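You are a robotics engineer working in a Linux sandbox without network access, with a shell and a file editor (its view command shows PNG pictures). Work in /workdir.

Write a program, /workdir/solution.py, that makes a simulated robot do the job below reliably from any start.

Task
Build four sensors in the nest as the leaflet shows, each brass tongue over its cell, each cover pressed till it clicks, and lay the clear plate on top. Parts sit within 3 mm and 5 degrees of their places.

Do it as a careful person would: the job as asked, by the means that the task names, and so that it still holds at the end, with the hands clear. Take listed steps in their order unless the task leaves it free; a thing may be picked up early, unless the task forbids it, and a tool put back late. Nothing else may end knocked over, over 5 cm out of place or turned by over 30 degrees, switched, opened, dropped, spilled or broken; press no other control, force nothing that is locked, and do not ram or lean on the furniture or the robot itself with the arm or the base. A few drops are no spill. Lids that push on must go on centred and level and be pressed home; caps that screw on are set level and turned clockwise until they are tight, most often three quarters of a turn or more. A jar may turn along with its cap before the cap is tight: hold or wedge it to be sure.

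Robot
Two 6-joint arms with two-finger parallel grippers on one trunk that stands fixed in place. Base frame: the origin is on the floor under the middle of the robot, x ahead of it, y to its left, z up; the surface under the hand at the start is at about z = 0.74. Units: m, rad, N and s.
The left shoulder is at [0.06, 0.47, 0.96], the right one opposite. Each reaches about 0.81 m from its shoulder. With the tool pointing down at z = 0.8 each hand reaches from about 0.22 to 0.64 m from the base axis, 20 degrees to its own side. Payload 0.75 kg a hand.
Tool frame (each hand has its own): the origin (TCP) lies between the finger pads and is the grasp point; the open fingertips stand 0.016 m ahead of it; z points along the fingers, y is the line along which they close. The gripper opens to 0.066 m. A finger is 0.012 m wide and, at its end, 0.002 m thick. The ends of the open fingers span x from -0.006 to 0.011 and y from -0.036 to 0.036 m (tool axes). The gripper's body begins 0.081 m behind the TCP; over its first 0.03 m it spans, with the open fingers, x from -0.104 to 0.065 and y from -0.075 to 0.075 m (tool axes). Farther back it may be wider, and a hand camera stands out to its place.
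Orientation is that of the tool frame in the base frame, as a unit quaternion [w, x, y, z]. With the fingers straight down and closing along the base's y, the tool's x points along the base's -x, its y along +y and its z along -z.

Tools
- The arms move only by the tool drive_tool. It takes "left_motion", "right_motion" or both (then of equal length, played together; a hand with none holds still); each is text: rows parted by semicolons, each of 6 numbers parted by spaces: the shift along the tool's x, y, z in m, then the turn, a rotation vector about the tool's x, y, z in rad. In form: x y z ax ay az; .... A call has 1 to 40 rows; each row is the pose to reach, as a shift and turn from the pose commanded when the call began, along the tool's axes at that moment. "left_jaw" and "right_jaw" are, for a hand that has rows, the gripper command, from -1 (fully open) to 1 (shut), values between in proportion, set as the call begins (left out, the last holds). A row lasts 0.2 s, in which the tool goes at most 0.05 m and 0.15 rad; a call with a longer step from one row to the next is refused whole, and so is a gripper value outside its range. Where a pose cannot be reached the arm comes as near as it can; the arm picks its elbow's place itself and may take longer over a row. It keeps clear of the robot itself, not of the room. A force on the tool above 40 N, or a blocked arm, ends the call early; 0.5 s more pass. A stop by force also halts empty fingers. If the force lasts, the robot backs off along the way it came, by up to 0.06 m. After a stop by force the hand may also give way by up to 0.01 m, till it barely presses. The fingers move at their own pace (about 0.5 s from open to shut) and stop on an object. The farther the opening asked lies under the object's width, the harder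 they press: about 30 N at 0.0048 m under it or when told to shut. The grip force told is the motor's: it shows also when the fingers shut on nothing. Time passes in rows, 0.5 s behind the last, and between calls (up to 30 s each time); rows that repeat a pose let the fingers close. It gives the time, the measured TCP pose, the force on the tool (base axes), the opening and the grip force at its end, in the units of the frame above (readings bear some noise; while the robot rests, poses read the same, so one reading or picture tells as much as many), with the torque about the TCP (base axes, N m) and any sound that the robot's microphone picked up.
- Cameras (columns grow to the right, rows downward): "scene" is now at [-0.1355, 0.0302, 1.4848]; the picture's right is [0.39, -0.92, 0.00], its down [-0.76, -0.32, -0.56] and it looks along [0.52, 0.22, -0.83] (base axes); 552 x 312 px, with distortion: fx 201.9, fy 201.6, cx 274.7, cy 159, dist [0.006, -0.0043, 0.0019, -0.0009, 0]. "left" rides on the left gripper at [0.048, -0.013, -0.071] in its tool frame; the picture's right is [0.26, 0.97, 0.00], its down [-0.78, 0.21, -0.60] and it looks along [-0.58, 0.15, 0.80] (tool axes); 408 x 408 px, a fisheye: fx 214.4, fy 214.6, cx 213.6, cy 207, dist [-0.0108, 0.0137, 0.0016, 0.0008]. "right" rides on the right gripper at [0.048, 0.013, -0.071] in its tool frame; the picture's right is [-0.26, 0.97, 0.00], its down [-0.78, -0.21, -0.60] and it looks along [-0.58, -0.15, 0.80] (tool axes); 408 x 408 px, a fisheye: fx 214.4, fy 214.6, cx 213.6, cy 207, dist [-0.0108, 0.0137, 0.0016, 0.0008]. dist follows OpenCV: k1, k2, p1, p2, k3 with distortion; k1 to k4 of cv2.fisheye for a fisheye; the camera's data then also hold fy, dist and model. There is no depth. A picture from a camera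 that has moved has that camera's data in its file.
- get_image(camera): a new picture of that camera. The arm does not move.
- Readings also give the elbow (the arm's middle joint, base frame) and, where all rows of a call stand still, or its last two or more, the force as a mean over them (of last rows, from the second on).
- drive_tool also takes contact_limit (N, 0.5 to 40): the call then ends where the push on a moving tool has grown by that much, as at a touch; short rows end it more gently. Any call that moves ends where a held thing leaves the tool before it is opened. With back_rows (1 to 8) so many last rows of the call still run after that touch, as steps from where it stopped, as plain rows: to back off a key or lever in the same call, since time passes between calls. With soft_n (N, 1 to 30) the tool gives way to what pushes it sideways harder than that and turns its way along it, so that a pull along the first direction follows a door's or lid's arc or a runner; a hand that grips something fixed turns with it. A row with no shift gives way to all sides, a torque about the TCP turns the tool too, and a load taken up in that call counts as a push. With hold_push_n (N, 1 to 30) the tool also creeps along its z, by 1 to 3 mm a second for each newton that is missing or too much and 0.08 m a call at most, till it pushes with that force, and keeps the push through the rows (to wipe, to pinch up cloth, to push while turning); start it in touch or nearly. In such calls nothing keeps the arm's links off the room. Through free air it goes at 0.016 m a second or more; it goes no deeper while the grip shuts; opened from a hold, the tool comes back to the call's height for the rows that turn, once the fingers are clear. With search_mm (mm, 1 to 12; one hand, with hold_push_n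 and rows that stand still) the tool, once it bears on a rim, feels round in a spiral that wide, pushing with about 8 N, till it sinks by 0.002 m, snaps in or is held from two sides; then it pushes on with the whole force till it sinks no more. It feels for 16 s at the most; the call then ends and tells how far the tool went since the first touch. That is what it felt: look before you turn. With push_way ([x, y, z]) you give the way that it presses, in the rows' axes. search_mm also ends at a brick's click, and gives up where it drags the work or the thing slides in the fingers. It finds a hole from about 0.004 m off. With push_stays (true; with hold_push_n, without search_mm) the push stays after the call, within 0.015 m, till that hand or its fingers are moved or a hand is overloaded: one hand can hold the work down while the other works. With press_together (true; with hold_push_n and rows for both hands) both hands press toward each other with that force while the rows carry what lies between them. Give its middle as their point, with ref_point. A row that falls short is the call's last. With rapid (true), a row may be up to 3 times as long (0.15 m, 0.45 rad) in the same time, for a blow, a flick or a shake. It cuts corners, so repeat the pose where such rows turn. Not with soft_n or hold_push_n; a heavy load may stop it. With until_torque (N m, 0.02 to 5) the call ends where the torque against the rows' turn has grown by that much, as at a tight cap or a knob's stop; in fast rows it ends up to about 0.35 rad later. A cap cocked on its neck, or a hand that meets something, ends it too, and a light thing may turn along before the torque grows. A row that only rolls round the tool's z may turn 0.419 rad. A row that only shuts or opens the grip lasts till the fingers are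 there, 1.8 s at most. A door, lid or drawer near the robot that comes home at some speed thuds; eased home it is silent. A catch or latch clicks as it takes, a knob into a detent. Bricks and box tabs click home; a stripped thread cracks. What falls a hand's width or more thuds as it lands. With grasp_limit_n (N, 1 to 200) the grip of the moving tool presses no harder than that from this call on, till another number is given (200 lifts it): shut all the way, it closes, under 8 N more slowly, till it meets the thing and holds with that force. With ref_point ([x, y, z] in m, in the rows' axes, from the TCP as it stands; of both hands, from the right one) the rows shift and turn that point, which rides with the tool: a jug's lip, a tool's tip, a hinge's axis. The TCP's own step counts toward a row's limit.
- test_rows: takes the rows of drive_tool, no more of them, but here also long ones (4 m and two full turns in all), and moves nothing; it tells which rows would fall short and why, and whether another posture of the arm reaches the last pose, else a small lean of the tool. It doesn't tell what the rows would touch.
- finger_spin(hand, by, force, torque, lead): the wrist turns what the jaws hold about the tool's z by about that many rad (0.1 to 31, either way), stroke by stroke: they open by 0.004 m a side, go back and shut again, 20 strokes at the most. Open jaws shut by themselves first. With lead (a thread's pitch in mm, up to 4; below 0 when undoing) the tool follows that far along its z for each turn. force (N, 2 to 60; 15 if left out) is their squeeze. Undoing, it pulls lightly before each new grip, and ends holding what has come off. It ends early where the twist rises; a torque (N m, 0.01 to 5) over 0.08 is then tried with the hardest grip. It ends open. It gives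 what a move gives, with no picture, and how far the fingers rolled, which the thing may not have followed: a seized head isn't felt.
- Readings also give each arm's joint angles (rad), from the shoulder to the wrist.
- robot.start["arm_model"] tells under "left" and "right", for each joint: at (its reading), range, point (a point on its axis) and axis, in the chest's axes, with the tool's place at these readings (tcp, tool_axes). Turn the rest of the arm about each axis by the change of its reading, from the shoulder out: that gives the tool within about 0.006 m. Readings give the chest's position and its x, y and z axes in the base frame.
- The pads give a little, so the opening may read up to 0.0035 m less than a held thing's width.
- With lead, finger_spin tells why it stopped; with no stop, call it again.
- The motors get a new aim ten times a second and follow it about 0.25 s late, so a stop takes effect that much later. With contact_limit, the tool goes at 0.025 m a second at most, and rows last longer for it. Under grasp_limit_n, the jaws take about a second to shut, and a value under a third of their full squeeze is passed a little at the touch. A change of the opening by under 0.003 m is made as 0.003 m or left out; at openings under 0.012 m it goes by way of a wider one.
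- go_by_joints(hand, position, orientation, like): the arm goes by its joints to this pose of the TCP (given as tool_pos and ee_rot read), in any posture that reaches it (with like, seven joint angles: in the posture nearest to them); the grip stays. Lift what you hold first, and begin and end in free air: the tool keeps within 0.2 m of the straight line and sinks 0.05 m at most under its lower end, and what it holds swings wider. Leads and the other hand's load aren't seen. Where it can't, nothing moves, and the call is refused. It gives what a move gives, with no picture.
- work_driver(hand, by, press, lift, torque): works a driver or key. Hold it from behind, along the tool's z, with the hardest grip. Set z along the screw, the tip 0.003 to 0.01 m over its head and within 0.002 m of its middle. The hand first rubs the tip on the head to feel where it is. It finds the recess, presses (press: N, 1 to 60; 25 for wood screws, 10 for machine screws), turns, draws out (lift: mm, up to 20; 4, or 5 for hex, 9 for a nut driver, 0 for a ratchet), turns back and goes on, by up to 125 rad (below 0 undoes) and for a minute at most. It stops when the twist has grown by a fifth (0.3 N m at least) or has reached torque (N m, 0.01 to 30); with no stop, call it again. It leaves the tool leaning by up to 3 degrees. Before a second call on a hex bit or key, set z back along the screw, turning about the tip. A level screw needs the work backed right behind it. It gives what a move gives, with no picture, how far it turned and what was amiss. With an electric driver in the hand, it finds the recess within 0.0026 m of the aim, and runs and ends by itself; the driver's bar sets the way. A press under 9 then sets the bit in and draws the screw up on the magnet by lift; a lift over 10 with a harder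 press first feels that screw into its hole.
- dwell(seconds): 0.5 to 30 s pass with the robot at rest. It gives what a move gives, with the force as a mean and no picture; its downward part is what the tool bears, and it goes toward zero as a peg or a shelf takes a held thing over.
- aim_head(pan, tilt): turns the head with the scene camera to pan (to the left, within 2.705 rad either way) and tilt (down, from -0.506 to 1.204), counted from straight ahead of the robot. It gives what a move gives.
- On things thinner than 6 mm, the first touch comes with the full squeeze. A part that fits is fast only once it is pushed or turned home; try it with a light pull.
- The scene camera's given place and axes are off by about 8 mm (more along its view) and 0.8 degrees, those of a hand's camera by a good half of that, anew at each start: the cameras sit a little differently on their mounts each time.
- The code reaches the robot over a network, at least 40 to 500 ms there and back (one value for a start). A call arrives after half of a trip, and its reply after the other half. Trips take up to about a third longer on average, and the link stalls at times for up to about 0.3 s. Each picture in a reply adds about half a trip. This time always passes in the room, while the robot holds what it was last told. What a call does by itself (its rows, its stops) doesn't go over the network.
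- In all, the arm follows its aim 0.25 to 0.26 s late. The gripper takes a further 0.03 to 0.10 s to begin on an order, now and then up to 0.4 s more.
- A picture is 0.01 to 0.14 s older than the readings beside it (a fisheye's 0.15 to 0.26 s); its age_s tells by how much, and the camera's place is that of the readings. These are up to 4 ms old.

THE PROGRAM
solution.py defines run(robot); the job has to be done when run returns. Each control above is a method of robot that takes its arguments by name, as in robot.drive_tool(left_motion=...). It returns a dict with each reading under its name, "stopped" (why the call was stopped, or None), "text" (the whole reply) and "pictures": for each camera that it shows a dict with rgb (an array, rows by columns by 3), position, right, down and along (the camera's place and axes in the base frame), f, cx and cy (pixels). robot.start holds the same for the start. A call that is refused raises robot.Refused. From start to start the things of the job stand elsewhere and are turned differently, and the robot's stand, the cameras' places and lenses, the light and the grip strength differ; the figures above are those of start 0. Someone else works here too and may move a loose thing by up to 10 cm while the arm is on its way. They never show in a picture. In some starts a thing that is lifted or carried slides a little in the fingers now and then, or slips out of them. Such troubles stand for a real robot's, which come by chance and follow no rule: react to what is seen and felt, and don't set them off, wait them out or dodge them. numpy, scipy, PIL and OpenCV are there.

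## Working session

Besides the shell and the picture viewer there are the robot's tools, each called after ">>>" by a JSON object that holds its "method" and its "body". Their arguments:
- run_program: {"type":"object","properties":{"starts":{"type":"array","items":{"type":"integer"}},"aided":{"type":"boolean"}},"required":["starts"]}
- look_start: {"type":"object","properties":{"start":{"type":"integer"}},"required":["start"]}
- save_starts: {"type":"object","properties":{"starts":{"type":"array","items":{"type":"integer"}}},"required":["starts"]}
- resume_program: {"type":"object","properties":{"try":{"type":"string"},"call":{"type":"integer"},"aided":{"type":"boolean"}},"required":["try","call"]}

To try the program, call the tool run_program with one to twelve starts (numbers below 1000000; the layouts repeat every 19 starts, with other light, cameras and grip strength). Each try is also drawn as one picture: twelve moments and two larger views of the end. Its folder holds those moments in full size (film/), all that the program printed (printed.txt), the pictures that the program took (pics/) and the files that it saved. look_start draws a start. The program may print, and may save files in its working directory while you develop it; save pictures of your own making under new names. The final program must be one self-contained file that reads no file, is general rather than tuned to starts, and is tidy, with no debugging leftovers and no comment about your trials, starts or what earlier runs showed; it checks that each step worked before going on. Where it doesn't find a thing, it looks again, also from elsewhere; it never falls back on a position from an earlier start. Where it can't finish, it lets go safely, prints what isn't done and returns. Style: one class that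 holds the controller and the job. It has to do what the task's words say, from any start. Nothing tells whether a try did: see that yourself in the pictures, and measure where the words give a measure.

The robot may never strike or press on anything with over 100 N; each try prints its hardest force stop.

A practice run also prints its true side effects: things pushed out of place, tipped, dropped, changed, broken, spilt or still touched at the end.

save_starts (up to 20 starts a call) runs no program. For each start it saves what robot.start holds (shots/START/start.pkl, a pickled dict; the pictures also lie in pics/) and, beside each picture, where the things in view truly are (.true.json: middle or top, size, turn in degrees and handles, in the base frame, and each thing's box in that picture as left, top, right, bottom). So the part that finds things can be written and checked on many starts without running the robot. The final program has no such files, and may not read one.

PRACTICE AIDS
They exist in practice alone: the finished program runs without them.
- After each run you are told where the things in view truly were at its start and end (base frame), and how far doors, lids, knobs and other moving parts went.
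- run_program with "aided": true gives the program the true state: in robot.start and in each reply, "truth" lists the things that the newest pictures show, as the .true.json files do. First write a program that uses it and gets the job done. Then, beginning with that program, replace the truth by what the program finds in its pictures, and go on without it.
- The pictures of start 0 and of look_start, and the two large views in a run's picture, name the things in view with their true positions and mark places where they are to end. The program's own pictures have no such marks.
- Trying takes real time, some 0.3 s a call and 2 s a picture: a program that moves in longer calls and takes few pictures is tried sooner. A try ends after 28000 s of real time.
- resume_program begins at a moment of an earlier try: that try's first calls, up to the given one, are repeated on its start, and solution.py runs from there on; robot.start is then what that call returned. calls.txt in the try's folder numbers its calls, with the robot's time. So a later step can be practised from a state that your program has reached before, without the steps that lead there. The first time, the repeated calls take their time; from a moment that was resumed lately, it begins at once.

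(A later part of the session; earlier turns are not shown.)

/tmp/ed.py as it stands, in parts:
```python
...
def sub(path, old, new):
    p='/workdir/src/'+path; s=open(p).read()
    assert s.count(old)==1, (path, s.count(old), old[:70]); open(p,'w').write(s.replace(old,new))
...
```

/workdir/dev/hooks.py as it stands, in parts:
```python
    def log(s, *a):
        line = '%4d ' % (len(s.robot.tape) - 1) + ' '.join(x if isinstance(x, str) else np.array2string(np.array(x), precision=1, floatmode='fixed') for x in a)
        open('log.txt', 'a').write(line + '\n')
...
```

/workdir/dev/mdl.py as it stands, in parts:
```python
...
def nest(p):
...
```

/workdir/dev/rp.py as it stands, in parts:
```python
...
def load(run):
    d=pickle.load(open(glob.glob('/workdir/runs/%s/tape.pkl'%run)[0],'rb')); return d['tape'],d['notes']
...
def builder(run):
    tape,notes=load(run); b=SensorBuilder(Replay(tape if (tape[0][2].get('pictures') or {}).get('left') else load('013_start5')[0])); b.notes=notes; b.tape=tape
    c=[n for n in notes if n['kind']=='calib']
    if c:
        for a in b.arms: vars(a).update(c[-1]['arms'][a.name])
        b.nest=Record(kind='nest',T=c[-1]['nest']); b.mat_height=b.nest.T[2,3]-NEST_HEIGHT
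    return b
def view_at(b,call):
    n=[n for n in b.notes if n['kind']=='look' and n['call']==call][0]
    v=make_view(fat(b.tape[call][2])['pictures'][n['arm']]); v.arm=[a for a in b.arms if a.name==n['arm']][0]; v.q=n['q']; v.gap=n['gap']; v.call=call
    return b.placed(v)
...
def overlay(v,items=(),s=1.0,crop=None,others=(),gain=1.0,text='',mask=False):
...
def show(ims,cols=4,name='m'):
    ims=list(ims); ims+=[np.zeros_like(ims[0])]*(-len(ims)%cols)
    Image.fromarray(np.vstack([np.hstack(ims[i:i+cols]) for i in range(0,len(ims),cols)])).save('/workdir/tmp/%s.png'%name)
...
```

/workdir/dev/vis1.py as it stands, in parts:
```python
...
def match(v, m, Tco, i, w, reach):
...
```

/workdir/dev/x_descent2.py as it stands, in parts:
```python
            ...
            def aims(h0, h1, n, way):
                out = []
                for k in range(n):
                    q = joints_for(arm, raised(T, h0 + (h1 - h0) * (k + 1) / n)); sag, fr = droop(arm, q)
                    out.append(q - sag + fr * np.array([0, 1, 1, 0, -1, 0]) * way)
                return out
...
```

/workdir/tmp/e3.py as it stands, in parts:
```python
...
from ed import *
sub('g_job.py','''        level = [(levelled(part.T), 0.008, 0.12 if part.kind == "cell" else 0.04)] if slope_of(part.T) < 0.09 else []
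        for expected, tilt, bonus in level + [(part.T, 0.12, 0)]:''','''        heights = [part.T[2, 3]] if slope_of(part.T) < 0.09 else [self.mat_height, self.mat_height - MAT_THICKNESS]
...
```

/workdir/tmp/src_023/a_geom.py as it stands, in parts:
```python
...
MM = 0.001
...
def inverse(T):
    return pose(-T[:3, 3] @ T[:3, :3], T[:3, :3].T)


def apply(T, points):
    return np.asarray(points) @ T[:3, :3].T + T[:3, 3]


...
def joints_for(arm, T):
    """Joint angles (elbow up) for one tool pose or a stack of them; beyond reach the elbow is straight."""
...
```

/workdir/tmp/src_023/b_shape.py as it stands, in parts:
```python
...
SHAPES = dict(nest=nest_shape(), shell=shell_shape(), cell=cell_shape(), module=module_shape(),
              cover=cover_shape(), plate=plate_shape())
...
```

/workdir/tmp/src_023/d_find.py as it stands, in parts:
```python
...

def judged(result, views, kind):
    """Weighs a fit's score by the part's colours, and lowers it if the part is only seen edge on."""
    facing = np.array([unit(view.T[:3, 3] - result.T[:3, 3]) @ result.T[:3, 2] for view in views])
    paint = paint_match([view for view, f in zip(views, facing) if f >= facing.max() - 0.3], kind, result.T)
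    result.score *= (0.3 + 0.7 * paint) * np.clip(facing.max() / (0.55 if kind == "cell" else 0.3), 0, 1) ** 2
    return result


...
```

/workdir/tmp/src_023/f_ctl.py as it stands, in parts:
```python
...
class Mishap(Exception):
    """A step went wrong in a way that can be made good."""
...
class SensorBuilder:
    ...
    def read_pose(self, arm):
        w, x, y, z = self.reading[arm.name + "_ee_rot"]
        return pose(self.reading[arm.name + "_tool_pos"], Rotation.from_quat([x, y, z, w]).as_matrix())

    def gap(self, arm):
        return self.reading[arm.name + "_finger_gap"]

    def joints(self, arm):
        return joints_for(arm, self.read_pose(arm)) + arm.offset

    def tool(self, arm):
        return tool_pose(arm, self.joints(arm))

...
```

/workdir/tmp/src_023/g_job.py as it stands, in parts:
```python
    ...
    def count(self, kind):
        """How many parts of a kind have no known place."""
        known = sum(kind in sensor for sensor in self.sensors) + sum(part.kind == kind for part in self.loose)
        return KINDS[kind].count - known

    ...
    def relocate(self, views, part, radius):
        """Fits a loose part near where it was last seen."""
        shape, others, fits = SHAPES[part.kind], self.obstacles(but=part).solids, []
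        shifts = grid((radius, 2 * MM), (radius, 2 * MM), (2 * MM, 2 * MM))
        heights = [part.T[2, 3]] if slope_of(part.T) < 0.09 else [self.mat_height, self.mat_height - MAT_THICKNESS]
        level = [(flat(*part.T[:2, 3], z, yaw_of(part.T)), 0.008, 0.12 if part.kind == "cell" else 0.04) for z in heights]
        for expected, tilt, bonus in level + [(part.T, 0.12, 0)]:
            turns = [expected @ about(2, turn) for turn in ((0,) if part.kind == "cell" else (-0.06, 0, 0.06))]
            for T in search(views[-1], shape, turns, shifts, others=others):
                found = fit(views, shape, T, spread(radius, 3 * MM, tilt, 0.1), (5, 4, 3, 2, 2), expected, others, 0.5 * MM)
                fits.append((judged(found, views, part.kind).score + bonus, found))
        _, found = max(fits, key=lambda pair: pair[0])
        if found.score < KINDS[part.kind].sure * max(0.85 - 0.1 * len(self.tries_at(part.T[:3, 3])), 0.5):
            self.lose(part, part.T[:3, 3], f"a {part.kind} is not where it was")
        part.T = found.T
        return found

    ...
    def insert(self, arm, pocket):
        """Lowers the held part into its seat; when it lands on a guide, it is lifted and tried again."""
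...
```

```bash
cd /workdir; for s in 22 23 26 25; do echo "== $s"; grep -B5 -A4 MISHAP runs/023_start$s/log.txt | grep -vE " (shell|nest) [0-9]" | cut -c1-150; done
```

```text
== 22
 468 LAID module 3 views 1 score 0.50 excess 1.07 [  0.2  -0.6   1.5 -38.7  -3.7  -9.6] TRUE z 0.3..8.3 tilt 0
 471 LAID module 3 views 2 score 0.52 excess 0.48 [  0.5  -0.9   0.3 -22.9 -54.2  -2.9] TRUE z 0.3..8.3 tilt 0
 471 PLAN module 1 right relay   lean -9 cost 7.3 [ 468.3 -365.4  744.8] slope 34
 475 relocate module 0.56 [   2.0   -3.9    0.3  -26.3   61.6 -346.1]
 475 MISHAP the module needs another grip gaps [65.8 32.6]
 475 PLAN module 1 right relay   lean -9 cost 7.9 [ 471.9 -367.7  743.7] slope 32
 479 relocate module 0.59 [-0.1 -0.1 -0.1 15.1 -8.1 -5.0]
 481 relocate module 0.49 [ 0.3  0.0  0.3 44.9  6.6  1.6]
 482 home n=1 [ 0.4 -1.1  2.8  0.3 -0.0  1.2]
 484 HELDUP n=2 [ 1.0 -3.9  4.8  0.8 -2.7  3.1]
 489 MISHAP the grip on a module missed gaps [65.8 65.8]
 489 SEEK module [ 472.7 -371.7  741.1]
 498 FOUND module [ 471.5 -377.2  737.0] yaw 0 slope 0
 498 PLAN module 1 right relay rough  lean -9 cost 9.7 [ 471.5 -377.2  737.0] slope 0
 501 relocate module 0.40 [-0.7 -0.1  0.3 -2.5 -6.6 -1.5]
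== 23
 231 home n=1 [1.5 1.0 3.9 1.9 1.0 3.8]
 234 home n=3 [ 0.1  0.0  0.9  0.1 -0.0  0.8]
 240 held module 0.51 131 [ -0.1   0.5  -0.3   2.8 -15.0   5.4] gap 21.8 tip [ 4.6 -0.5  3.8]
 244 PLAN module 0 left    lean -29 cost 1.0 [339.2 -68.6 749.7] slope 0
 250 relocate module 0.32 [ 0.2 -1.2  0.8  0.5  0.0 -3.8]
 252 MISHAP a module is not where it was gaps [32.9 65.9]
 252 SEEK module [338.1 -68.2 750.5]
 263 FOUND module [ 356.2 -156.6  747.4] yaw -119 slope 0
 263 PLAN module 0 right relay   lean -9 cost 5.6 [ 311.6 -273.7  749.4] slope 0
 266 relocate module 0.57 [  0.6   0.1  -1.7   0.4  -0.8 -15.8]
--
 541 home n=1 [ 0.0 -0.2  0.3 -0.1 -0.3  0.2]
 543 home n=2 [-0.1  0.7  0.4 -0.0  0.7  0.4]
 548 held module 0.47 140 [ 0.6 -0.1  1.7 52.1 -2.0 -6.5] gap 21.8 tip [-2.8  0.1  1.1]
 548 MISHAP the module's seat is out of this grip's reach gaps [ 0.0 21.8]
 551 held module 0.48 138 [ -0.5  -0.2  -1.9 -24.0  27.1   2.4] gap 21.8 tip [-2.4  0.2  3.0]
 555 PLAN module 1 right    lean -14 cost 0.6 [ 518.8 -159.8  749.7] slope 0
 559 relocate module 0.47 [-0.4 -0.7 -1.7  0.3  1.2  6.2]
 561 relocate module 0.49 [ 0.2  0.2  0.3 -0.4  2.2 -0.6]
--
 651 LAID module 2 views 2 score 0.46 excess 1.39 [ -0.4   0.4   2.2  19.8  28.5 -11.2] TRUE z 0.3..8.3 tilt 0
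 653 LAID module 2 views 3 score 0.51 excess 1.34 [-0.4  0.4  2.1 28.2 26.6 -9.3] TRUE z 0.3..8.3 tilt 0
 655 LAID module 2 views 4 score 0.50 excess 1.03 [ -0.1   0.3   1.8  -3.1   0.8 -19.8] TRUE z 0.3..8.3 tilt 0
 655 MISHAP the module does not sit right gaps [ 0.0 65.9]
 655 PLAN module 2 left    lean -9 cost 0.0 [432.3  93.0 775.3] slope 0
 658 relocate module 0.66 [-0.4  0.8 -1.3  6.2 -3.5 10.1]
 660 relocate module 0.63 [-0.2  0.1 -0.3 -0.0 -3.5 -3.0]
 661 home n=1 [0.8 0.4 2.0 0.8 0.5 1.9]
--
 773 home n=2 [-0.3 -1.3 -0.3 -0.1 -1.1 -0.4]
 779 TEXT heard: snap
 781 PRESS True
 781 PLAN cover 2 right    lean -34 cost 3.7 [ 458.0 -376.1  743.5] slope 28
 785 relocate cover 0.71 [ -1.2  17.5   1.5 488.3  20.4  66.3]
 785 MISHAP the cover needs another grip gaps [65.9 43.7]
 788 relocate cover 0.76 [ 0.3  1.0 -0.9  4.0 -2.2  3.8]
 793 home n=3 [ 1.2 -0.8  0.8]
 795 SEEK cover [ 421.2 -403.5  736.4]
 804 FOUND cover [ 426.7 -397.7  734.8] yaw -1 slope 0
== 26
 481 LAID module 3 views 1 score 0.47 excess 0.29 [ -0.2  -0.3   0.3   2.9 -21.3   5.3] TRUE z 0.3..8.3 tilt 0
 484 LAID module 3 views 2 score 0.52 excess 0.35 [ -0.2  -0.2   0.5  -0.9 -16.4   4.0] TRUE z 0.3..8.3 tilt 0
 484 PLAN module 2 left relay rough  lean -34 cost 10.0 [ 293.5 -168.3  748.5] slope 36
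 489 MISHAP a module is not where it was gaps [45.0 65.8]
 489 SEEK module [ 293.5 -168.3  748.5]
 500 FOUND module [ 271.1 -193.2  736.9] yaw -98 slope 0
 500 PLAN module 2 right relay   lean -9 cost 5.7 [ 271.1 -193.2  736.9] slope 0
 503 relocate module 0.63 [-1.2  0.3 -0.6  6.3  9.7  3.0]
 505 relocate module 0.63 [-0.1  0.0  1.2  0.4 -0.0 -1.3]
 506 home n=1 [-0.6 -1.2  0.7 -0.6 -1.3  0.8]
 510 home n=4 [ 0.7 -1.7  1.3  0.7 -1.6  1.3]
 516 held module 0.58 126 [-0.7  0.4  0.7  4.0 11.3  1.2] gap 21.7 tip [ 3.3 -0.4  3.2]
 520 PLAN module 2 left    lean -24 cost 0.9 [ 351.5 -120.6  749.1] slope 0
 526 MISHAP a module is not where it was gaps [33.0 65.8]
 526 SEEK module [ 351.5 -120.6  749.1]
 537 FOUND module [ 352.4 -121.3  748.4] yaw -39 slope 0
 537 PLAN module 2 left    lean -24 cost 2.1 [ 352.4 -121.3  748.4] slope 0
 542 relocate module 0.24 [ 1.0  0.6  2.2  4.4  2.3 13.2]
== 25
 413 home n=1 [ 0.1 -0.4  1.3  0.1 -0.4  1.4]
 416 home n=3 [-0.1 -0.1 -0.7 -0.1 -0.2 -0.6]
 422 held cell 0.47 58 [ 0.2  0.7 -1.7 -4.3 -3.9  0.6] gap 23.0 tip [-0.2 -3.4  3.0]
 426 PLAN cell 2 left    lean -24 cost 0.9 [390.8 -69.5 750.6] slope 0
 432 relocate cell 0.78 [-0.2 -1.6  1.8 -0.3 -0.1  0.3]
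 434 MISHAP a cell is not where it was gaps [35.0 66.0]
 434 SEEK cell [389.3 -68.9 752.4]
 445 FOUND cell [ 381.8 -159.6  748.2] yaw 0 slope 0
 445 PLAN cell 2 left    lean -39 cost 3.2 [ 381.8 -159.6  748.2] slope 0
 450 relocate cell 0.78 [-1.7 -2.2  1.5  1.1  9.5 10.6]
```

```bash
cd /workdir && cat > dev/see.py <<'E'
"""python3 dev/see.py RUN CALL[:what] ... : crops with the noted fits (magenta) and the truth (yellow)"""
import sys; sys.path.insert(0,'/workdir/dev')
from rp import *
b=builder(sys.argv[1]); ims=[]
for a in sys.argv[2:]:
    c,_,what=a.partition(':'); c=int(c); looks=[n['call'] for n in b.notes if n['kind']=='look' and n['call']<=c]; c=looks[-1]; v=view_at(b,c)
    N=[n for n in b.notes if n['kind'] in('fit','before') and n['view']==c and (n['what']==what if what else n['what'] not in('nest',))]
    N=[n for n in N if n['kind']=='fit'] or N
    if not N: ims.append(cv2.resize(overlay(v,text=str(c)),(400,400))); continue
    n=N[-1]; r=70 if n['what'] in('cell','module') else 120 if n['what'] in ('shell','cover') else 200
    ims+=[overlay(v,[],200/r,(n['T'][:3,3],r),text='%d'%c,gain=1.2), overlay(v,[(SHAPES[n['what']],n['T'])],200/r,(n['T'][:3,3],r),text='%s %s %.2f'%(n['what'],n.get('how','before'),n.get('score',0)),gain=1.2)]
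show(ims,4)
E
python3 dev/see.py 023_start26 526 542 544 560; sed -n '/ 542 relocate/,+12p' runs/023_start26/log.txt | cut -c1-140
```

```text
 542 relocate module 0.24 [ 1.0  0.6  2.2  4.4  2.3 13.2]
 544 relocate module 0.29 [  0.0  -0.2   0.3  -1.6   0.6 -10.0]
 545 home n=1 [ 1.2 -0.1  1.3  1.5 -0.3  1.2]
 547 home n=2 [ 0.5 -0.5  0.6  0.4 -0.4  0.6]
 552 held module 0.50 134 [  0.7  -0.3  -0.8  14.1 -25.0   7.7] gap 21.7 tip [5.7 0.3 4.7]
 552 nest 0.41 687 [ 1.4 -0.3  0.3  3.7  6.0 -1.4]
 552 shell 2 0.40 55 [-0.3 -0.6 -2.4]
 554 held module 0.46 131 [ -0.0  -0.1   0.3 -17.8   4.2  -3.5] gap 21.7 tip [5.7 0.3 4.4]
 554 nest 0.40 751 [ 0.1  0.8  1.2 -0.6 -3.6  1.6]
 554 shell 2 0.39 104 [-0.5 -0.5 -4.4]
 557 home n=3 [ 0.2 -0.3  0.5  0.1 -0.3  0.4]
 559 held module 0.46 131 [  0.0  -0.0  -0.1 -11.5  -4.5  -6.5] gap 21.7 tip [5.7 0.4 4.5]
 559 nest 0.41 727 [ 0.1 -0.1 -0.4 -1.2 -1.1 -1.1]
```

View /workdir/tmp/m.png

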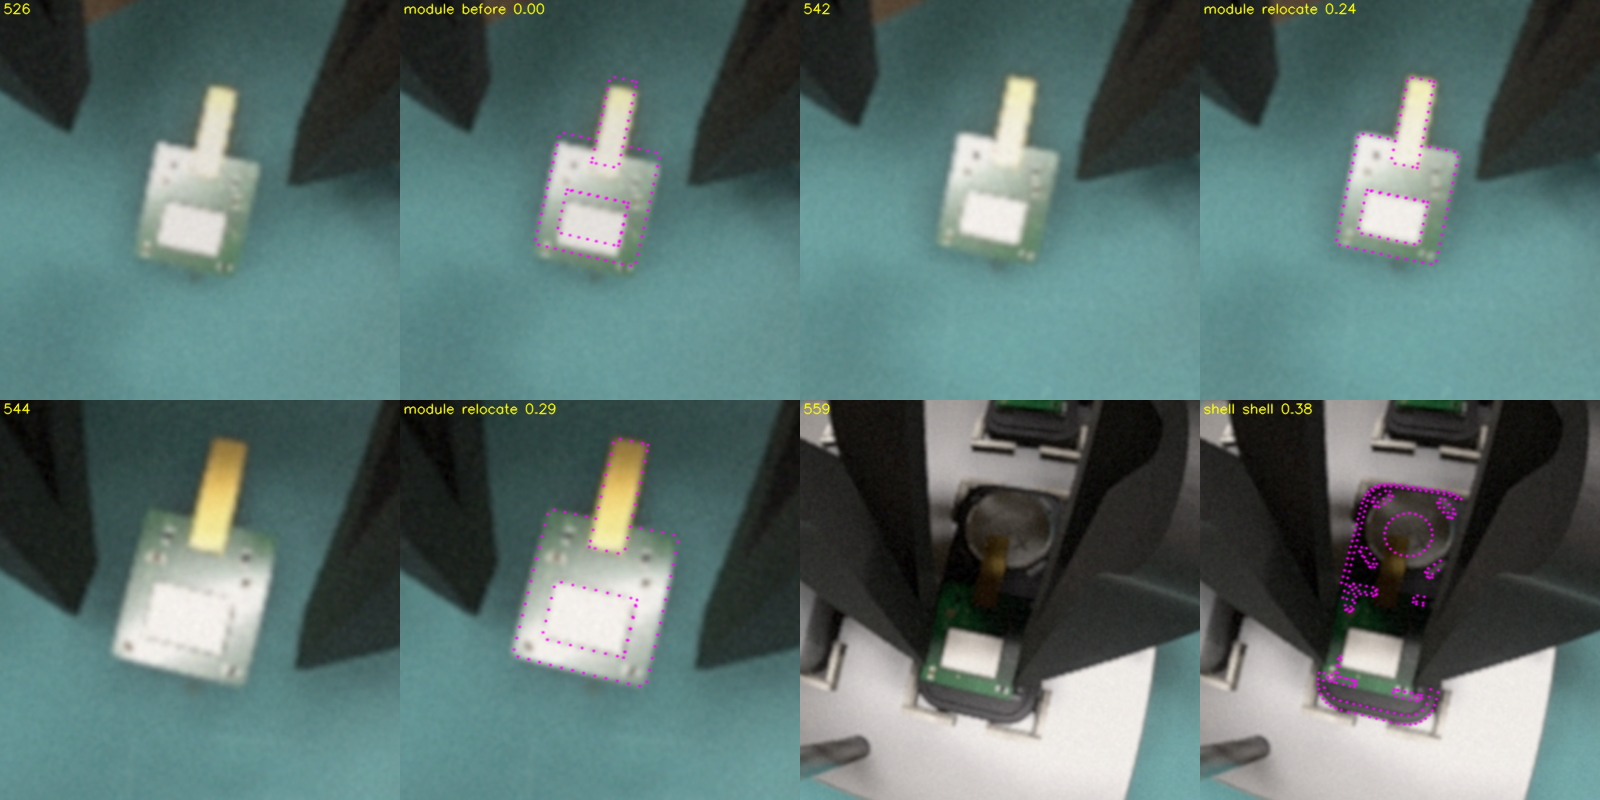

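```bash
cd /workdir && cat > dev/laid.py <<'E'
import sys,glob,re,numpy as np
rows=[]
for pat in sys.argv[1:]:
  for f in glob.glob('/workdir/runs/%s/log.txt'%pat):
    L=[l for l in open(f) if ' LAID ' in l or 'PLAN' in l]
    for k,l in enumerate(L):
        m=re.match(r'\s*(\d+) LAID (\w+) (\d) views (\d) score (\S+) excess (\S+) \[(.*)\](?: TRUE z (\S+)\.\.(\S+) tilt (\d+))?',l)
        if not m: continue
        last=k+1==len(L) or 'PLAN' in L[k+1]
        rows.append((f.split('/')[-2],int(m[1]),m[2],int(m[4]),float(m[5]),float(m[6]),np.array(m[7].split(),float),m[8] and (float(m[8]),float(m[9]),int(m[10])),last))
np.set_printoptions(precision=1,suppress=True,linewidth=170)
for kind in ('shell','cell','module','cover','plate'):
    R=[r for r in rows if r[2]==kind and r[8]]
    if not R: continue
    X=np.array([r[6] for r in R]); print(kind,len(R),'views',np.bincount([r[3] for r in R])[1:],'score min %.2f'%min(r[4] for r in R),'mean',X.mean(0),'sd',X.std(0),'excess pct',np.round(np.percentile([r[5] for r in R],[50,90,100]),2).tolist())
    for r in R:
        if r[5]>.85 or r[7] and (r[7][2]>1 or r[7][0]>.9): print('   ',r[:6],r[6],r[7])
E
python3 dev/laid.py '022*' '023*'
```

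```text
shell 72 views [71  1] score min 0.39 mean [-0.1 -0.   0.3 -4.1  4.6  0.8] sd [0.4 0.4 0.3 8.  9.4 3.8] excess pct [0.27, 0.42, 0.71]
cell 72 views [ 0 70  2] score min 0.64 mean [ 0.1  0.1 -0.2  1.8  0.1  0.4] sd [ 0.5  0.6  0.4 26.4 18.2  9.2] excess pct [0.31, 0.52, 0.75]
module 74 views [ 0 66  2  6] score min 0.48 mean [  0.1  -0.    0.3  -2.6 -22.5  -0.4] sd [ 0.4  0.5  0.7 15.5 17.2 10.5] excess pct [0.44, 0.77, 1.7]
    ('022_start17', 530, 'module', 4, 0.6, 1.7) [   1.6   -0.2    1.8   -3.9 -117.8  -10.7] (0.3, 11.3, 5)
    ('023_start25', 587, 'module', 4, 0.53, 0.94) [ -0.3  -0.1   1.1 -60.8 -40.7 -10.7] (0.3, 8.3, 0)
    ('023_start22', 554, 'module', 4, 0.48, 0.92) [ -0.5   0.3   1.2  38.9 -43.1  -1.1] (0.3, 8.3, 0)
    ('023_start23', 338, 'module', 4, 0.51, 0.92) [  0.2   0.4   1.2   0.9 -45.7   7.3] (0.3, 8.3, 0)
    ('023_start23', 655, 'module', 4, 0.5, 1.03) [ -0.1   0.3   1.8  -3.1   0.8 -19.8] (0.3, 8.3, 0)
cover 70 views [67  1  0  2] score min 0.37 mean [ 0.1 -0.1 -0.8  2.5 -1.7 -0.1] sd [ 0.5  0.5  0.6 13.7 14.5  6.4] excess pct [0.29, 0.53, 0.99]
    ('022_start8', 697, 'cover', 4, 0.61, 0.97) [ -0.5  -2.   -0.8  -8.2 -16.2  -2.2] None
    ('023_start22', 716, 'cover', 4, 0.49, 0.99) [ 0.1 -2.  -1.3  4.9  4.  -0.6] None
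plate 16 views [16] score min 0.53 mean [-0.  -0.2 -0.5 -0.7 -0.7  2. ] sd [0.6 0.5 0.3 3.3 4.3 2.3] excess pct [0.34, 0.44, 0.46]
```

```bash
cd /workdir && grep -h -c "left the tool" runs/0*/log.txt | paste -sd' '; for f in $(grep -l "left the tool" runs/0*/log.txt); do echo == $f; grep -B4 -A7 "MISHAP.*left the tool" $f | grep -vE " (shell|nest) [0-9]" | cut -c1-170; done 2>/dev/null | head -60
```

```text
0 0 0 0 1 0 0 0 0 2 0 2 0 0 0 0 0 0 0 0 2 0 0 0 0 0 0 0 0 0 0 0 0 0 0 0 0 0 0 0 0 0 0 0
== runs/014_start2/log.txt
== runs/017_start1/log.txt
 134 home n=1 [-1.4 -0.4  1.1 -1.4 -0.4  1.1]
 136 home n=2 [-0.8 -0.4  0.8 -0.8 -0.4  0.6]
 138 TEXT stopped in row 5 (left hand): the held thing left the tool; the commanded pose is now the measured one
 138 MISHAP stopped in row 5 (left hand): the held thing left the tool gaps [ 0.0 66.1]
 140 SEEK shell [356.2 432.3 788.8]
 148 FOUND shell [333.9 419.4 748.8] yaw -147 slope 0
 154 home n=1 [-0.6  0.3  1.9 -0.6  0.3  1.6]
 158 home n=4 [-0.6 -0.8 -1.0 -0.5 -0.8 -1.4]
== runs/017_start3/log.txt
 528 relocate module 0.51 [ 0.4 -0.0  0.2 10.8  4.1 -0.6]
 529 home n=1 [-0.9 -0.5  0.3 -1.0 -0.2 -0.2]
 533 home n=4 [-0.1 -1.1  4.9  0.0 -1.1  4.9]
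 537 TEXT stopped in row 27 (right hand): the held thing left the tool; the commanded pose is now the measured one
 537 MISHAP stopped in row 27 (right hand): the held thing left the tool gaps [65.7  0.0]
 539 SEEK module [342.8 -51.0 842.1]
 547 FOUND module [356.1 -68.3 748.3] yaw 0 slope 0
 547 PLAN module 2 left    lean -24 cost 1.0 [356.1 -68.3 748.3] slope 0
 551 relocate module 0.31 [-0.7  1.0  0.7 -4.5 -7.4 -1.4]
 553 relocate module 0.33 [-0.3  0.2  0.5 -1.0 -1.0 -1.8]
 554 home n=1 [0.4 0.4 2.4 0.6 0.4 2.2]
 557 home n=3 [ 0.3  0.7  0.1  0.5  0.7 -0.2]
== runs/018_start6/log.txt
 180 home n=1 [-0.6  0.5  1.4 -0.6  0.5  1.2]
 183 home n=3 [-0.0  0.4  0.8 -0.1  0.3  0.4]
 187 TEXT stopped in row 1 (left hand): the held thing left the tool; the commanded pose is now the measured one
 187 MISHAP stopped in row 1 (left hand): the held thing left the tool gaps [ 0.0 65.6]
 188 ANCHOR left
 189 SEEK shell [391.2 458.2 916.7]
 197 FOUND shell [434.7 418.2 750.2] yaw 153 slope 0
 203 home n=1 [-0.8 -0.1  2.0 -0.7 -0.2  1.8]
```

```bash
cd /workdir && cat > tmp/e4.py <<'E'
import sys; sys.path.insert(0,'/workdir/dev')
from ed import *
sub('d_find.py','''def judged(result, views, kind):
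    """Weighs a fit's score by the part's colours, and lowers it if the part is only seen edge on."""''','''def judged(result, views, kind, trust=0.3):
    """Weighs a fit's score, but for a share taken on trust, by the part's colours; lowers it if seen edge on."""''')
sub('d_find.py','(0.3 + 0.7 * paint)','(trust + (1 - trust) * paint)')
sub('g_job.py','judged(found, views, part.kind).score + bonus','judged(found, views, part.kind, 0.6).score + bonus')
E
python3 tmp/e4.py && cat > dev/x_drop.py <<'E'
    def travel(s, arm, T, gap=None):
        if not hasattr(s, 'rng'): s.rng = np.random.default_rng(int(abs(s.arms[0].offset[0]) * 1e7)); s.drops = 0
        s.dropping = arm.held is not None and s.drops < 6 and s.rng.random() < 0.3
        try: return super().travel(arm, T, gap)
        finally: s.dropping = False
    def send(s, arm, aims, gap=None):
        if getattr(s, 'dropping', False) and len(aims) > 3 and (s.rng.random() < 0.65):
            s.dropping = False; s.drops += 1; k = int(s.rng.integers(1, len(aims)))
            super().send(arm, aims[:k], gap); part = arm.held
            s.log('DROP', part.kind, (s.tool(arm) @ part.grip)[:3, 3] * 1e3, 'nest', apply(inverse(s.nest.T), (s.tool(arm) @ part.grip)[:3, 3]) * 1e3)
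            super().send(arm, (aims[k:] + aims[-1:])[:2], s.gap(arm) + 4.5 * MM); super().send(arm, [joints_for(arm, arm.command)] * 3, 0.0)
            arm.command, arm.goal, arm.adrift = s.read_pose(arm), s.joints(arm), True
            raise Mishap('dropped')
        return super().send(arm, aims, gap)
    def discover(s, views, kind):
        if s.count(kind) and getattr(s, 'drops', 0):
            L = [r['truth'] for _, _, r in s.robot.tape[-12:] if r.get('truth')]
            for t in (L[-1] if L else []):
                if kind in t['name'] and (t['tilt'] > 3 or t['foot_top_z'][0] > .762): s.log('  truth', kind, np.array(t['centre']) * 1e3, 'tilt %d foot %.0f' % (t['tilt'], t['foot_top_z'][0] * 1e3))
        return super().discover(views, kind)
E
python3 dev/build.py dev/hooks.py dev/x_drop.py; python3 - <<'E'
import sys; sys.path.insert(0,'/workdir/dev')
from rp import *
tape,_=load('023_start22'); print([r['truth'] for _,_,r in tape if r.get('truth')][-1][0])
E
```

```text
1982 lines
{'name': 'sensor nest', 'centre': [0.465, 0.04, 0.779], 'size': [0.24, 0.17, 0.056], 'yaw': -90.0, 'tilt': 0, 'foot_top_z': [0.751, 0.807]}
```

>>> {"method": "run_program", "body": {"starts": [38,39,40,43,47,49,52,55], "aided": true}}

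```text
start 38: the program ran to its end; ended at 1560 s after 667 calls; force stops 0; side effects: none; picture: runs/024_start38/film.png
truly, at the start (base frame, m): sensor nest middle [0.457, 0.037, 0.779], turned -88.0 degrees; sensor shell middle [0.347, 0.238, 0.763], turned -92.0 degrees; button cell middle [0.437, -0.138, 0.761], turned -88.0 degrees; radio module middle [0.394, -0.13, 0.755], turned 93.0 degrees; sensor shell middle [0.322, 0.389, 0.763], turned 139.0 degrees; button cell middle [0.439, -0.196, 0.761], turned -88.0 degrees; radio module middle [0.298, 0.075, 0.755], turned -21.0 degrees; sensor shell middle [0.452, 0.243, 0.763], turned -86.0 degrees; button cell middle [0.44, -0.254, 0.761], turned -88.0 degrees; radio module middle [0.334, -0.077, 0.755], turned 4.0 degrees; sensor shell middle [0.447, 0.388, 0.763], turned 90.0 degrees; button cell middle [0.442, -0.312, 0.761], turned -88.0 degrees; radio module middle [0.461, -0.352, 0.755], turned -172.0 degrees; weight plate middle [0.56, 0.31, 0.776], turned -88.0 degrees; snap cover middle [0.513, -0.134, 0.757], turned -48.0 degrees; snap cover middle [0.516, -0.276, 0.757], turned -88.0 degrees
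truly, at the end (base frame, m): sensor nest middle [0.457, 0.037, 0.779], turned -88.0 degrees; sensor shell middle [0.405, -0.011, 0.777], turned 91.0 degrees; button cell middle [0.446, -0.147, 0.763], turned -147.0 degrees; radio module middle [0.394, -0.13, 0.755], turned 93.0 degrees; sensor shell middle [0.403, 0.083, 0.777], turned 91.0 degrees; button cell middle [0.491, 0.009, 0.777], turned -33.0 degrees; radio module middle [0.298, 0.075, 0.755], turned -21.0 degrees; sensor shell middle [0.51, 0.085, 0.777], turned -88.0 degrees; button cell middle [0.424, 0.066, 0.777], turned 138.0 degrees; radio module middle [0.334, -0.077, 0.755], turned 4.0 degrees; sensor shell middle [0.512, -0.008, 0.777], turned -88.0 degrees; weight plate middle [0.56, 0.31, 0.776], turned -88.0 degrees; snap cover middle [0.513, -0.134, 0.757], turned -48.0 degrees; snap cover middle [0.516, -0.276, 0.757], turned -88.0 degrees; snap cover middle [0.425, -0.011, 0.779], turned 91.0 degrees; snap cover middle [0.586, -0.274, 0.757], turned -88.0 degrees
Setback: a shell is not where it was.
Setback: dropped.
Setback: dropped.
Setback: a cell is not where it was.
Setback: a cell is not where it was.
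Setback: a cell is not where it was.
Setback: a cell is not where it was.
Setback: the cell needs another grip.
Setback: a cell is not where it was.
Stopping: a part can't be found or can't be brought to its place.
Not done: cell in pocket 4, module in pocket 2, module in pocket 3, module in pocket 4, cover in pocket 2, cover in pocket 3, cover in pocket 4, plate.
real 1547 s cpu 329

start 39: the program ran to its end; ended at 1613 s after 851 calls; force stops 0; side effects: none; picture: runs/024_start39/film.png
truly, at the start (base frame, m): sensor nest middle [0.471, 0.002, 0.779], turned 175.0 degrees; sensor shell middle [0.341, 0.287, 0.763], turned -95.0 degrees; button cell middle [0.444, -0.118, 0.761], turned -90.0 degrees; radio module middle [0.303, -0.207, 0.758], turned -179.0 degrees; sensor shell middle [0.34, 0.397, 0.763], turned -148.0 degrees; button cell middle [0.444, -0.176, 0.761], turned -90.0 degrees; radio module middle [0.305, 0.085, 0.755], turned -52.0 degrees; sensor shell middle [0.375, 0.168, 0.763], turned -173.0 degrees; button cell middle [0.444, -0.234, 0.761], turned -90.0 degrees; radio module middle [0.319, -0.275, 0.755], turned 99.0 degrees; sensor shell middle [0.459, 0.276, 0.763], turned -80.0 degrees; button cell middle [0.443, -0.292, 0.761], turned -90.0 degrees; radio module middle [0.429, -0.376, 0.744], turned 95.0 degrees; weight plate middle [0.581, 0.327, 0.776], turned -90.0 degrees; snap cover middle [0.496, -0.209, 0.757], turned -105.0 degrees; snap cover middle [0.521, -0.354, 0.753], turned -180.0 degrees
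truly, at the end (base frame, m): sensor nest middle [0.471, 0.002, 0.779], turned 175.0 degrees; sensor shell middle [0.513, -0.054, 0.777], turned 175.0 degrees; sensor shell middle [0.522, 0.051, 0.777], turned -5.0 degrees; sensor shell middle [0.42, -0.048, 0.777], turned 176.0 degrees; sensor shell middle [0.429, 0.059, 0.777], turned -5.0 degrees; weight plate middle [0.471, 0.002, 0.803], turned -5.0 degrees; snap cover middle [0.427, 0.039, 0.779], turned 176.0 degrees; snap cover middle [0.521, 0.031, 0.779], turned 175.0 degrees; snap cover middle [0.515, -0.034, 0.779], turned 176.0 degrees; snap cover middle [0.422, -0.027, 0.779], turned 176.0 degrees
Setback: dropped.
Setback: dropped.
Setback: dropped.
Setback: dropped.
Four sensors are built and the plate lies on top.
real 1528 s cpu 166

start 40: the program ran to its end; ended at 1750 s after 648 calls; force stops 0; side effects: none; picture: runs/024_start40/film.png
truly, at the start (base frame, m): sensor nest middle [0.423, -0.016, 0.779], turned -90.0 degrees; sensor shell middle [0.313, 0.193, 0.763], turned -104.0 degrees; button cell middle [0.398, -0.191, 0.761], turned -90.0 degrees; radio module middle [0.327, -0.319, 0.755], turned -123.0 degrees; sensor shell middle [0.323, 0.336, 0.763], turned -108.0 degrees; button cell middle [0.398, -0.249, 0.761], turned -90.0 degrees; radio module middle [0.369, -0.421, 0.755], turned 46.0 degrees; sensor shell middle [0.419, 0.178, 0.763], turned 157.0 degrees; button cell middle [0.398, -0.307, 0.761], turned -90.0 degrees; radio module middle [0.282, -0.005, 0.755], turned 93.0 degrees; sensor shell middle [0.422, 0.301, 0.763], turned -85.0 degrees; button cell middle [0.398, -0.365, 0.761], turned -90.0 degrees; radio module middle [0.278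, -0.375, 0.755], turned 152.0 degrees; weight plate middle [0.532, 0.254, 0.776], turned -90.0 degrees; snap cover middle [0.473, -0.221, 0.757], turned -90.0 degrees; snap cover middle [0.473, -0.331, 0.757], turned -90.0 degrees
truly, at the end (base frame, m): sensor nest middle [0.423, -0.016, 0.779], turned -90.0 degrees; sensor shell middle [0.477, 0.032, 0.777], turned -90.0 degrees; button cell middle [0.39, -0.081, 0.777], turned -60.0 degrees; radio module middle [0.327, -0.319, 0.755], turned -123.0 degrees; sensor shell middle [0.37, -0.063, 0.777], turned 90.0 degrees; button cell middle [0.423, -0.24, 0.763], turned -156.0 degrees; radio module middle [0.369, -0.425, 0.749], turned 36.0 degrees; sensor shell middle [0.37, 0.032, 0.777], turned 90.0 degrees; button cell middle [0.391, 0.014, 0.777], turned 30.0 degrees; sensor shell middle [0.476, -0.062, 0.777], turned -90.0 degrees; radio module middle [0.278, -0.374, 0.755], turned 152.0 degrees; weight plate middle [0.532, 0.254, 0.776], turned -90.0 degrees; snap cover middle [0.456, 0.032, 0.779], turned 90.0 degrees; snap cover middle [0.473, -0.331, 0.757], turned -90.0 degrees; snap cover middle [0.564, -0.198, 0.757], turned -99.0 degrees; snap cover middle [0.543, -0.331, 0.757], turned -90.0 degrees
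Setback: dropped.
Setback: dropped.
Setback: a cell is not where it was.
Setback: a cell is not where it was.
Setback: the grip on a cell missed.
Stopping: a part can't be found or can't be brought to its place.
Not done: cell in pocket 2, module in pocket 2, module in pocket 3, module in pocket 4, cover in pocket 2, cover in pocket 3, cover in pocket 4, plate.
real 1723 s cpu 415

start 43: the program ran to its end; ended at 1507 s after 771 calls; force stops 0; side effects: none; picture: runs/024_start43/film.png
truly, at the start (base frame, m): sensor nest middle [0.458, 0.002, 0.779], turned -88.0 degrees; sensor shell middle [0.346, 0.201, 0.763], turned -92.0 degrees; button cell middle [0.441, -0.174, 0.761], turned -88.0 degrees; radio module middle [0.315, -0.336, 0.755], turned 8.0 degrees; sensor shell middle [0.34, 0.322, 0.763], turned 39.0 degrees; button cell middle [0.443, -0.232, 0.761], turned -88.0 degrees; radio module middle [0.578, -0.162, 0.755], turned -129.0 degrees; sensor shell middle [0.45, 0.207, 0.763], turned -86.0 degrees; button cell middle [0.445, -0.29, 0.761], turned -88.0 degrees; radio module middle [0.394, -0.338, 0.755], turned -164.0 degrees; sensor shell middle [0.457, 0.338, 0.763], turned -177.0 degrees; button cell middle [0.448, -0.348, 0.761], turned -88.0 degrees; radio module middle [0.309, -0.224, 0.755], turned 105.0 degrees; weight plate middle [0.557, 0.276, 0.776], turned -88.0 degrees; snap cover middle [0.319, -0.031, 0.757], turned -122.0 degrees; snap cover middle [0.521, -0.311, 0.757], turned -88.0 degrees
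truly, at the end (base frame, m): sensor nest middle [0.458, 0.002, 0.779], turned -88.0 degrees; sensor shell middle [0.408, -0.047, 0.777], turned 92.0 degrees; sensor shell middle [0.51, 0.051, 0.777], turned -88.0 degrees; sensor shell middle [0.514, -0.043, 0.777], turned -88.0 degrees; sensor shell middle [0.403, 0.046, 0.777], turned 93.0 degrees; weight plate middle [0.458, 0.003, 0.803], turned 92.0 degrees; snap cover middle [0.428, -0.046, 0.779], turned -87.0 degrees; snap cover middle [0.493, -0.044, 0.779], turned 92.0 degrees; snap cover middle [0.489, 0.05, 0.779], turned -87.0 degrees; snap cover middle [0.423, 0.047, 0.779], turned -87.0 degrees
Setback: dropped.
Setback: stopped in row 4 (left hand): the held thing left the tool.
Setback: dropped.
Setback: dropped.
Setback: dropped.
Four sensors are built and the plate lies on top.
real 1437 s cpu 152

start 47: the program ran to its end; ended at 1505 s after 678 calls; force stops 0; side effects: none; picture: runs/024_start47/film.png
truly, at the start (base frame, m): sensor nest middle [0.397, -0.091, 0.779], turned 177.0 degrees; sensor shell middle [0.354, 0.106, 0.763], turned 74.0 degrees; button cell middle [0.431, -0.222, 0.761], turned -88.0 degrees; radio module middle [0.301, -0.26, 0.755], turned -37.0 degrees; sensor shell middle [0.335, 0.264, 0.763], turned -89.0 degrees; button cell middle [0.433, -0.28, 0.761], turned -88.0 degrees; radio module middle [0.575, -0.17, 0.755], turned -146.0 degrees; sensor shell middle [0.444, 0.215, 0.763], turned 79.0 degrees; button cell middle [0.435, -0.338, 0.761], turned -88.0 degrees; radio module middle [0.525, -0.23, 0.755], turned 71.0 degrees; sensor shell middle [0.342, 0.376, 0.753], turned 12.0 degrees; button cell middle [0.437,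 -0.396, 0.761], turned -88.0 degrees; radio module middle [0.368, -0.419, 0.755], turned 133.0 degrees; weight plate middle [0.551, 0.227, 0.776], turned -88.0 degrees; snap cover middle [0.303, -0.351, 0.757], turned -86.0 degrees; snap cover middle [0.511, -0.36, 0.757], turned -88.0 degrees
truly, at the end (base frame, m): sensor nest middle [0.397, -0.09, 0.779], turned 177.0 degrees; sensor shell middle [0.352, -0.035, 0.777], turned -3.0 degrees; radio module middle [0.301, -0.26, 0.755], turned -37.0 degrees; sensor shell middle [0.347, -0.142, 0.777], turned 177.0 degrees; button cell middle [0.459, -0.126, 0.777], turned -44.0 degrees; radio module middle [0.575, -0.17, 0.755], turned -146.0 degrees; sensor shell middle [0.446, -0.039, 0.777], turned -2.0 degrees; button cell middle [0.424, -0.327, 0.763], turned 3.0 degrees; sensor shell middle [0.441, -0.146, 0.777], turned 177.0 degrees; button cell middle [0.365, -0.123, 0.777], turned 15.0 degrees; radio module middle [0.368, -0.418, 0.755], turned 133.0 degrees; weight plate middle [0.551, 0.227, 0.776], turned -88.0 degrees; snap cover middle [0.303, -0.351, 0.757], turned -86.0 degrees; snap cover middle [0.351, -0.056, 0.779], turned 177.0 degrees; snap cover middle [0.577, -0.247, 0.757], turned -88.0 degrees; snap cover middle [0.581, -0.357, 0.757], turned -88.0 degrees
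Setback: a shell is not where it was.
Setback: dropped.
Setback: dropped.
Setback: dropped.
Setback: dropped.
Setback: the cell needs another grip.
Setback: the grip on a cell missed.
Stopping: a part can't be found or can't be brought to its place.
Not done: cell in pocket 2, module in pocket 2, module in pocket 3, module in pocket 4, cover in pocket 2, cover in pocket 3, cover in pocket 4, plate.
real 1462 s cpu 296

start 49: the program ran to its end; ended at 1522 s after 822 calls; force stops 0; side effects: none; picture: runs/024_start49/film.png
truly, at the start (base frame, m): sensor nest middle [0.445, 0.018, 0.779], turned -3.0 degrees; sensor shell middle [0.346, 0.196, 0.763], turned -107.0 degrees; button cell middle [0.436, -0.14, 0.761], turned -90.0 degrees; radio module middle [0.309, -0.257, 0.755], turned -79.0 degrees; sensor shell middle [0.354, 0.35, 0.763], turned -91.0 degrees; button cell middle [0.436, -0.198, 0.761], turned -90.0 degrees; radio module middle [0.445, -0.367, 0.755], turned 73.0 degrees; sensor shell middle [0.463, 0.225, 0.763], turned 169.0 degrees; button cell middle [0.436, -0.256, 0.761], turned -90.0 degrees; radio module middle [0.309, -0.19, 0.755], turned -178.0 degrees; sensor shell middle [0.422, 0.441, 0.762], turned 86.0 degrees; button cell middle [0.436, -0.314, 0.761], turned -90.0 degrees; radio module middle [0.362, -0.251, 0.755], turned -13.0 degrees; weight plate middle [0.569, 0.306, 0.776], turned -90.0 degrees; snap cover middle [0.511, -0.169, 0.757], turned -90.0 degrees; snap cover middle [0.511, -0.279, 0.757], turned -90.0 degrees
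truly, at the end (base frame, m): sensor nest middle [0.445, 0.018, 0.779], turned -3.0 degrees; sensor shell middle [0.489, -0.037, 0.777], turned 177.0 degrees; sensor shell middle [0.401, 0.073, 0.777], turned -3.0 degrees; sensor shell middle [0.495, 0.068, 0.777], turned -3.0 degrees; sensor shell middle [0.395, -0.033, 0.777], turned 178.0 degrees; weight plate middle [0.446, 0.017, 0.803], turned 177.0 degrees; snap cover middle [0.396, -0.012, 0.779], turned 177.0 degrees; snap cover middle [0.49, -0.017, 0.779], turned -3.0 degrees; snap cover middle [0.494, 0.048, 0.779], turned 177.0 degrees; snap cover middle [0.4, 0.053, 0.779], turned 177.0 degrees
Setback: dropped.
Setback: dropped.
Setback: dropped.
Setback: dropped.
Four sensors are built and the plate lies on top.
real 1527 s cpu 148

start 52: the program ran to its end; ended at 1364 s after 735 calls; force stops 0; side effects: none; picture: runs/024_start52/film.png
truly, at the start (base frame, m): sensor nest middle [0.46, -0.064, 0.779], turned -91.0 degrees; sensor shell middle [0.336, 0.194, 0.763], turned -70.0 degrees; button cell middle [0.433, -0.239, 0.761], turned -91.0 degrees; radio module middle [0.294, -0.254, 0.755], turned -29.0 degrees; sensor shell middle [0.322, 0.024, 0.763], turned -95.0 degrees; button cell middle [0.432, -0.297, 0.761], turned -91.0 degrees; radio module middle [0.297, -0.309, 0.755], turned 0.0 degrees; sensor shell middle [0.441, 0.137, 0.763], turned -14.0 degrees; button cell middle [0.432, -0.355, 0.761], turned -91.0 degrees; radio module middle [0.387, -0.319, 0.755], turned -175.0 degrees; sensor shell middle [0.466, 0.299, 0.763], turned 144.0 degrees; button cell middle [0.431, -0.413, 0.761], turned -91.0 degrees; radio module middle [0.35,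 -0.166, 0.755], turned -91.0 degrees; weight plate middle [0.572, 0.205, 0.776], turned -91.0 degrees; snap cover middle [0.329, -0.459, 0.757], turned 8.0 degrees; snap cover middle [0.507, -0.38, 0.757], turned -91.0 degrees
truly, at the end (base frame, m): sensor nest middle [0.46, -0.064, 0.779], turned -91.0 degrees; sensor shell middle [0.406, -0.11, 0.777], turned 90.0 degrees; sensor shell middle [0.513, -0.112, 0.777], turned -91.0 degrees; sensor shell middle [0.407, -0.016, 0.777], turned 89.0 degrees; sensor shell middle [0.514, -0.017, 0.777], turned -90.0 degrees; weight plate middle [0.46, -0.065, 0.803], turned -91.0 degrees; snap cover middle [0.426, -0.11, 0.779], turned 90.0 degrees; snap cover middle [0.428, -0.016, 0.779], turned -91.0 degrees; snap cover middle [0.493, -0.111, 0.779], turned 90.0 degrees; snap cover middle [0.493, -0.017, 0.779], turned 89.0 degrees
Setback: dropped.
Setback: dropped.
Setback: a cell is not where it was.
Setback: dropped.
Setback: dropped.
Four sensors are built and the plate lies on top.
real 1300 s cpu 143

start 55: the program ran to its end; ended at 1554 s after 842 calls; force stops 0; side effects: none; picture: runs/024_start55/film.png
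truly, at the start (base frame, m): sensor nest middle [0.465, 0.04, 0.779], turned -90.0 degrees; sensor shell middle [0.36, 0.244, 0.763], turned -94.0 degrees; button cell middle [0.44, -0.135, 0.761], turned -90.0 degrees; radio module middle [0.441, 0.197, 0.755], turned 0.0 degrees; sensor shell middle [0.35, 0.414, 0.763], turned 141.0 degrees; button cell middle [0.44, -0.193, 0.761], turned -90.0 degrees; radio module middle [0.332, -0.068, 0.755], turned 152.0 degrees; sensor shell middle [0.317, 0.072, 0.763], turned -172.0 degrees; button cell middle [0.44, -0.251, 0.761], turned -90.0 degrees; radio module middle [0.316, -0.363, 0.755], turned 130.0 degrees; sensor shell middle [0.465, 0.357, 0.763], turned -85.0 degrees; button cell middle [0.44, -0.309, 0.761], turned -90.0 degrees; radio module middle [0.315, -0.184, 0.755], turned -105.0 degrees; weight plate middle [0.575, 0.31, 0.776], turned -90.0 degrees; snap cover middle [0.515, -0.165, 0.757], turned -90.0 degrees; snap cover middle [0.515, -0.275, 0.757], turned -90.0 degrees
truly, at the end (base frame, m): sensor nest middle [0.465, 0.04, 0.779], turned -90.0 degrees; sensor shell middle [0.411, -0.007, 0.777], turned 90.0 degrees; sensor shell middle [0.412, 0.087, 0.777], turned 90.0 degrees; sensor shell middle [0.518, -0.006, 0.777], turned -90.0 degrees; sensor shell middle [0.518, 0.087, 0.777], turned -90.0 degrees; weight plate middle [0.464, 0.041, 0.803], turned 90.0 degrees; snap cover middle [0.497, 0.087, 0.779], turned -90.0 degrees; snap cover middle [0.432, -0.007, 0.779], turned 90.0 degrees; snap cover middle [0.432, 0.087, 0.779], turned -89.0 degrees; snap cover middle [0.498, -0.007, 0.779], turned -90.0 degrees
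Setback: dropped.
Setback: dropped.
Setback: the cell needs another grip.
Setback: the cell needs another grip.
Setback: the fingers were held up.
Setback: dropped.
Setback: dropped.
Setback: the module does not sit right.
Four sensors are built and the plate lies on top.
real 1524 s cpu 161
```

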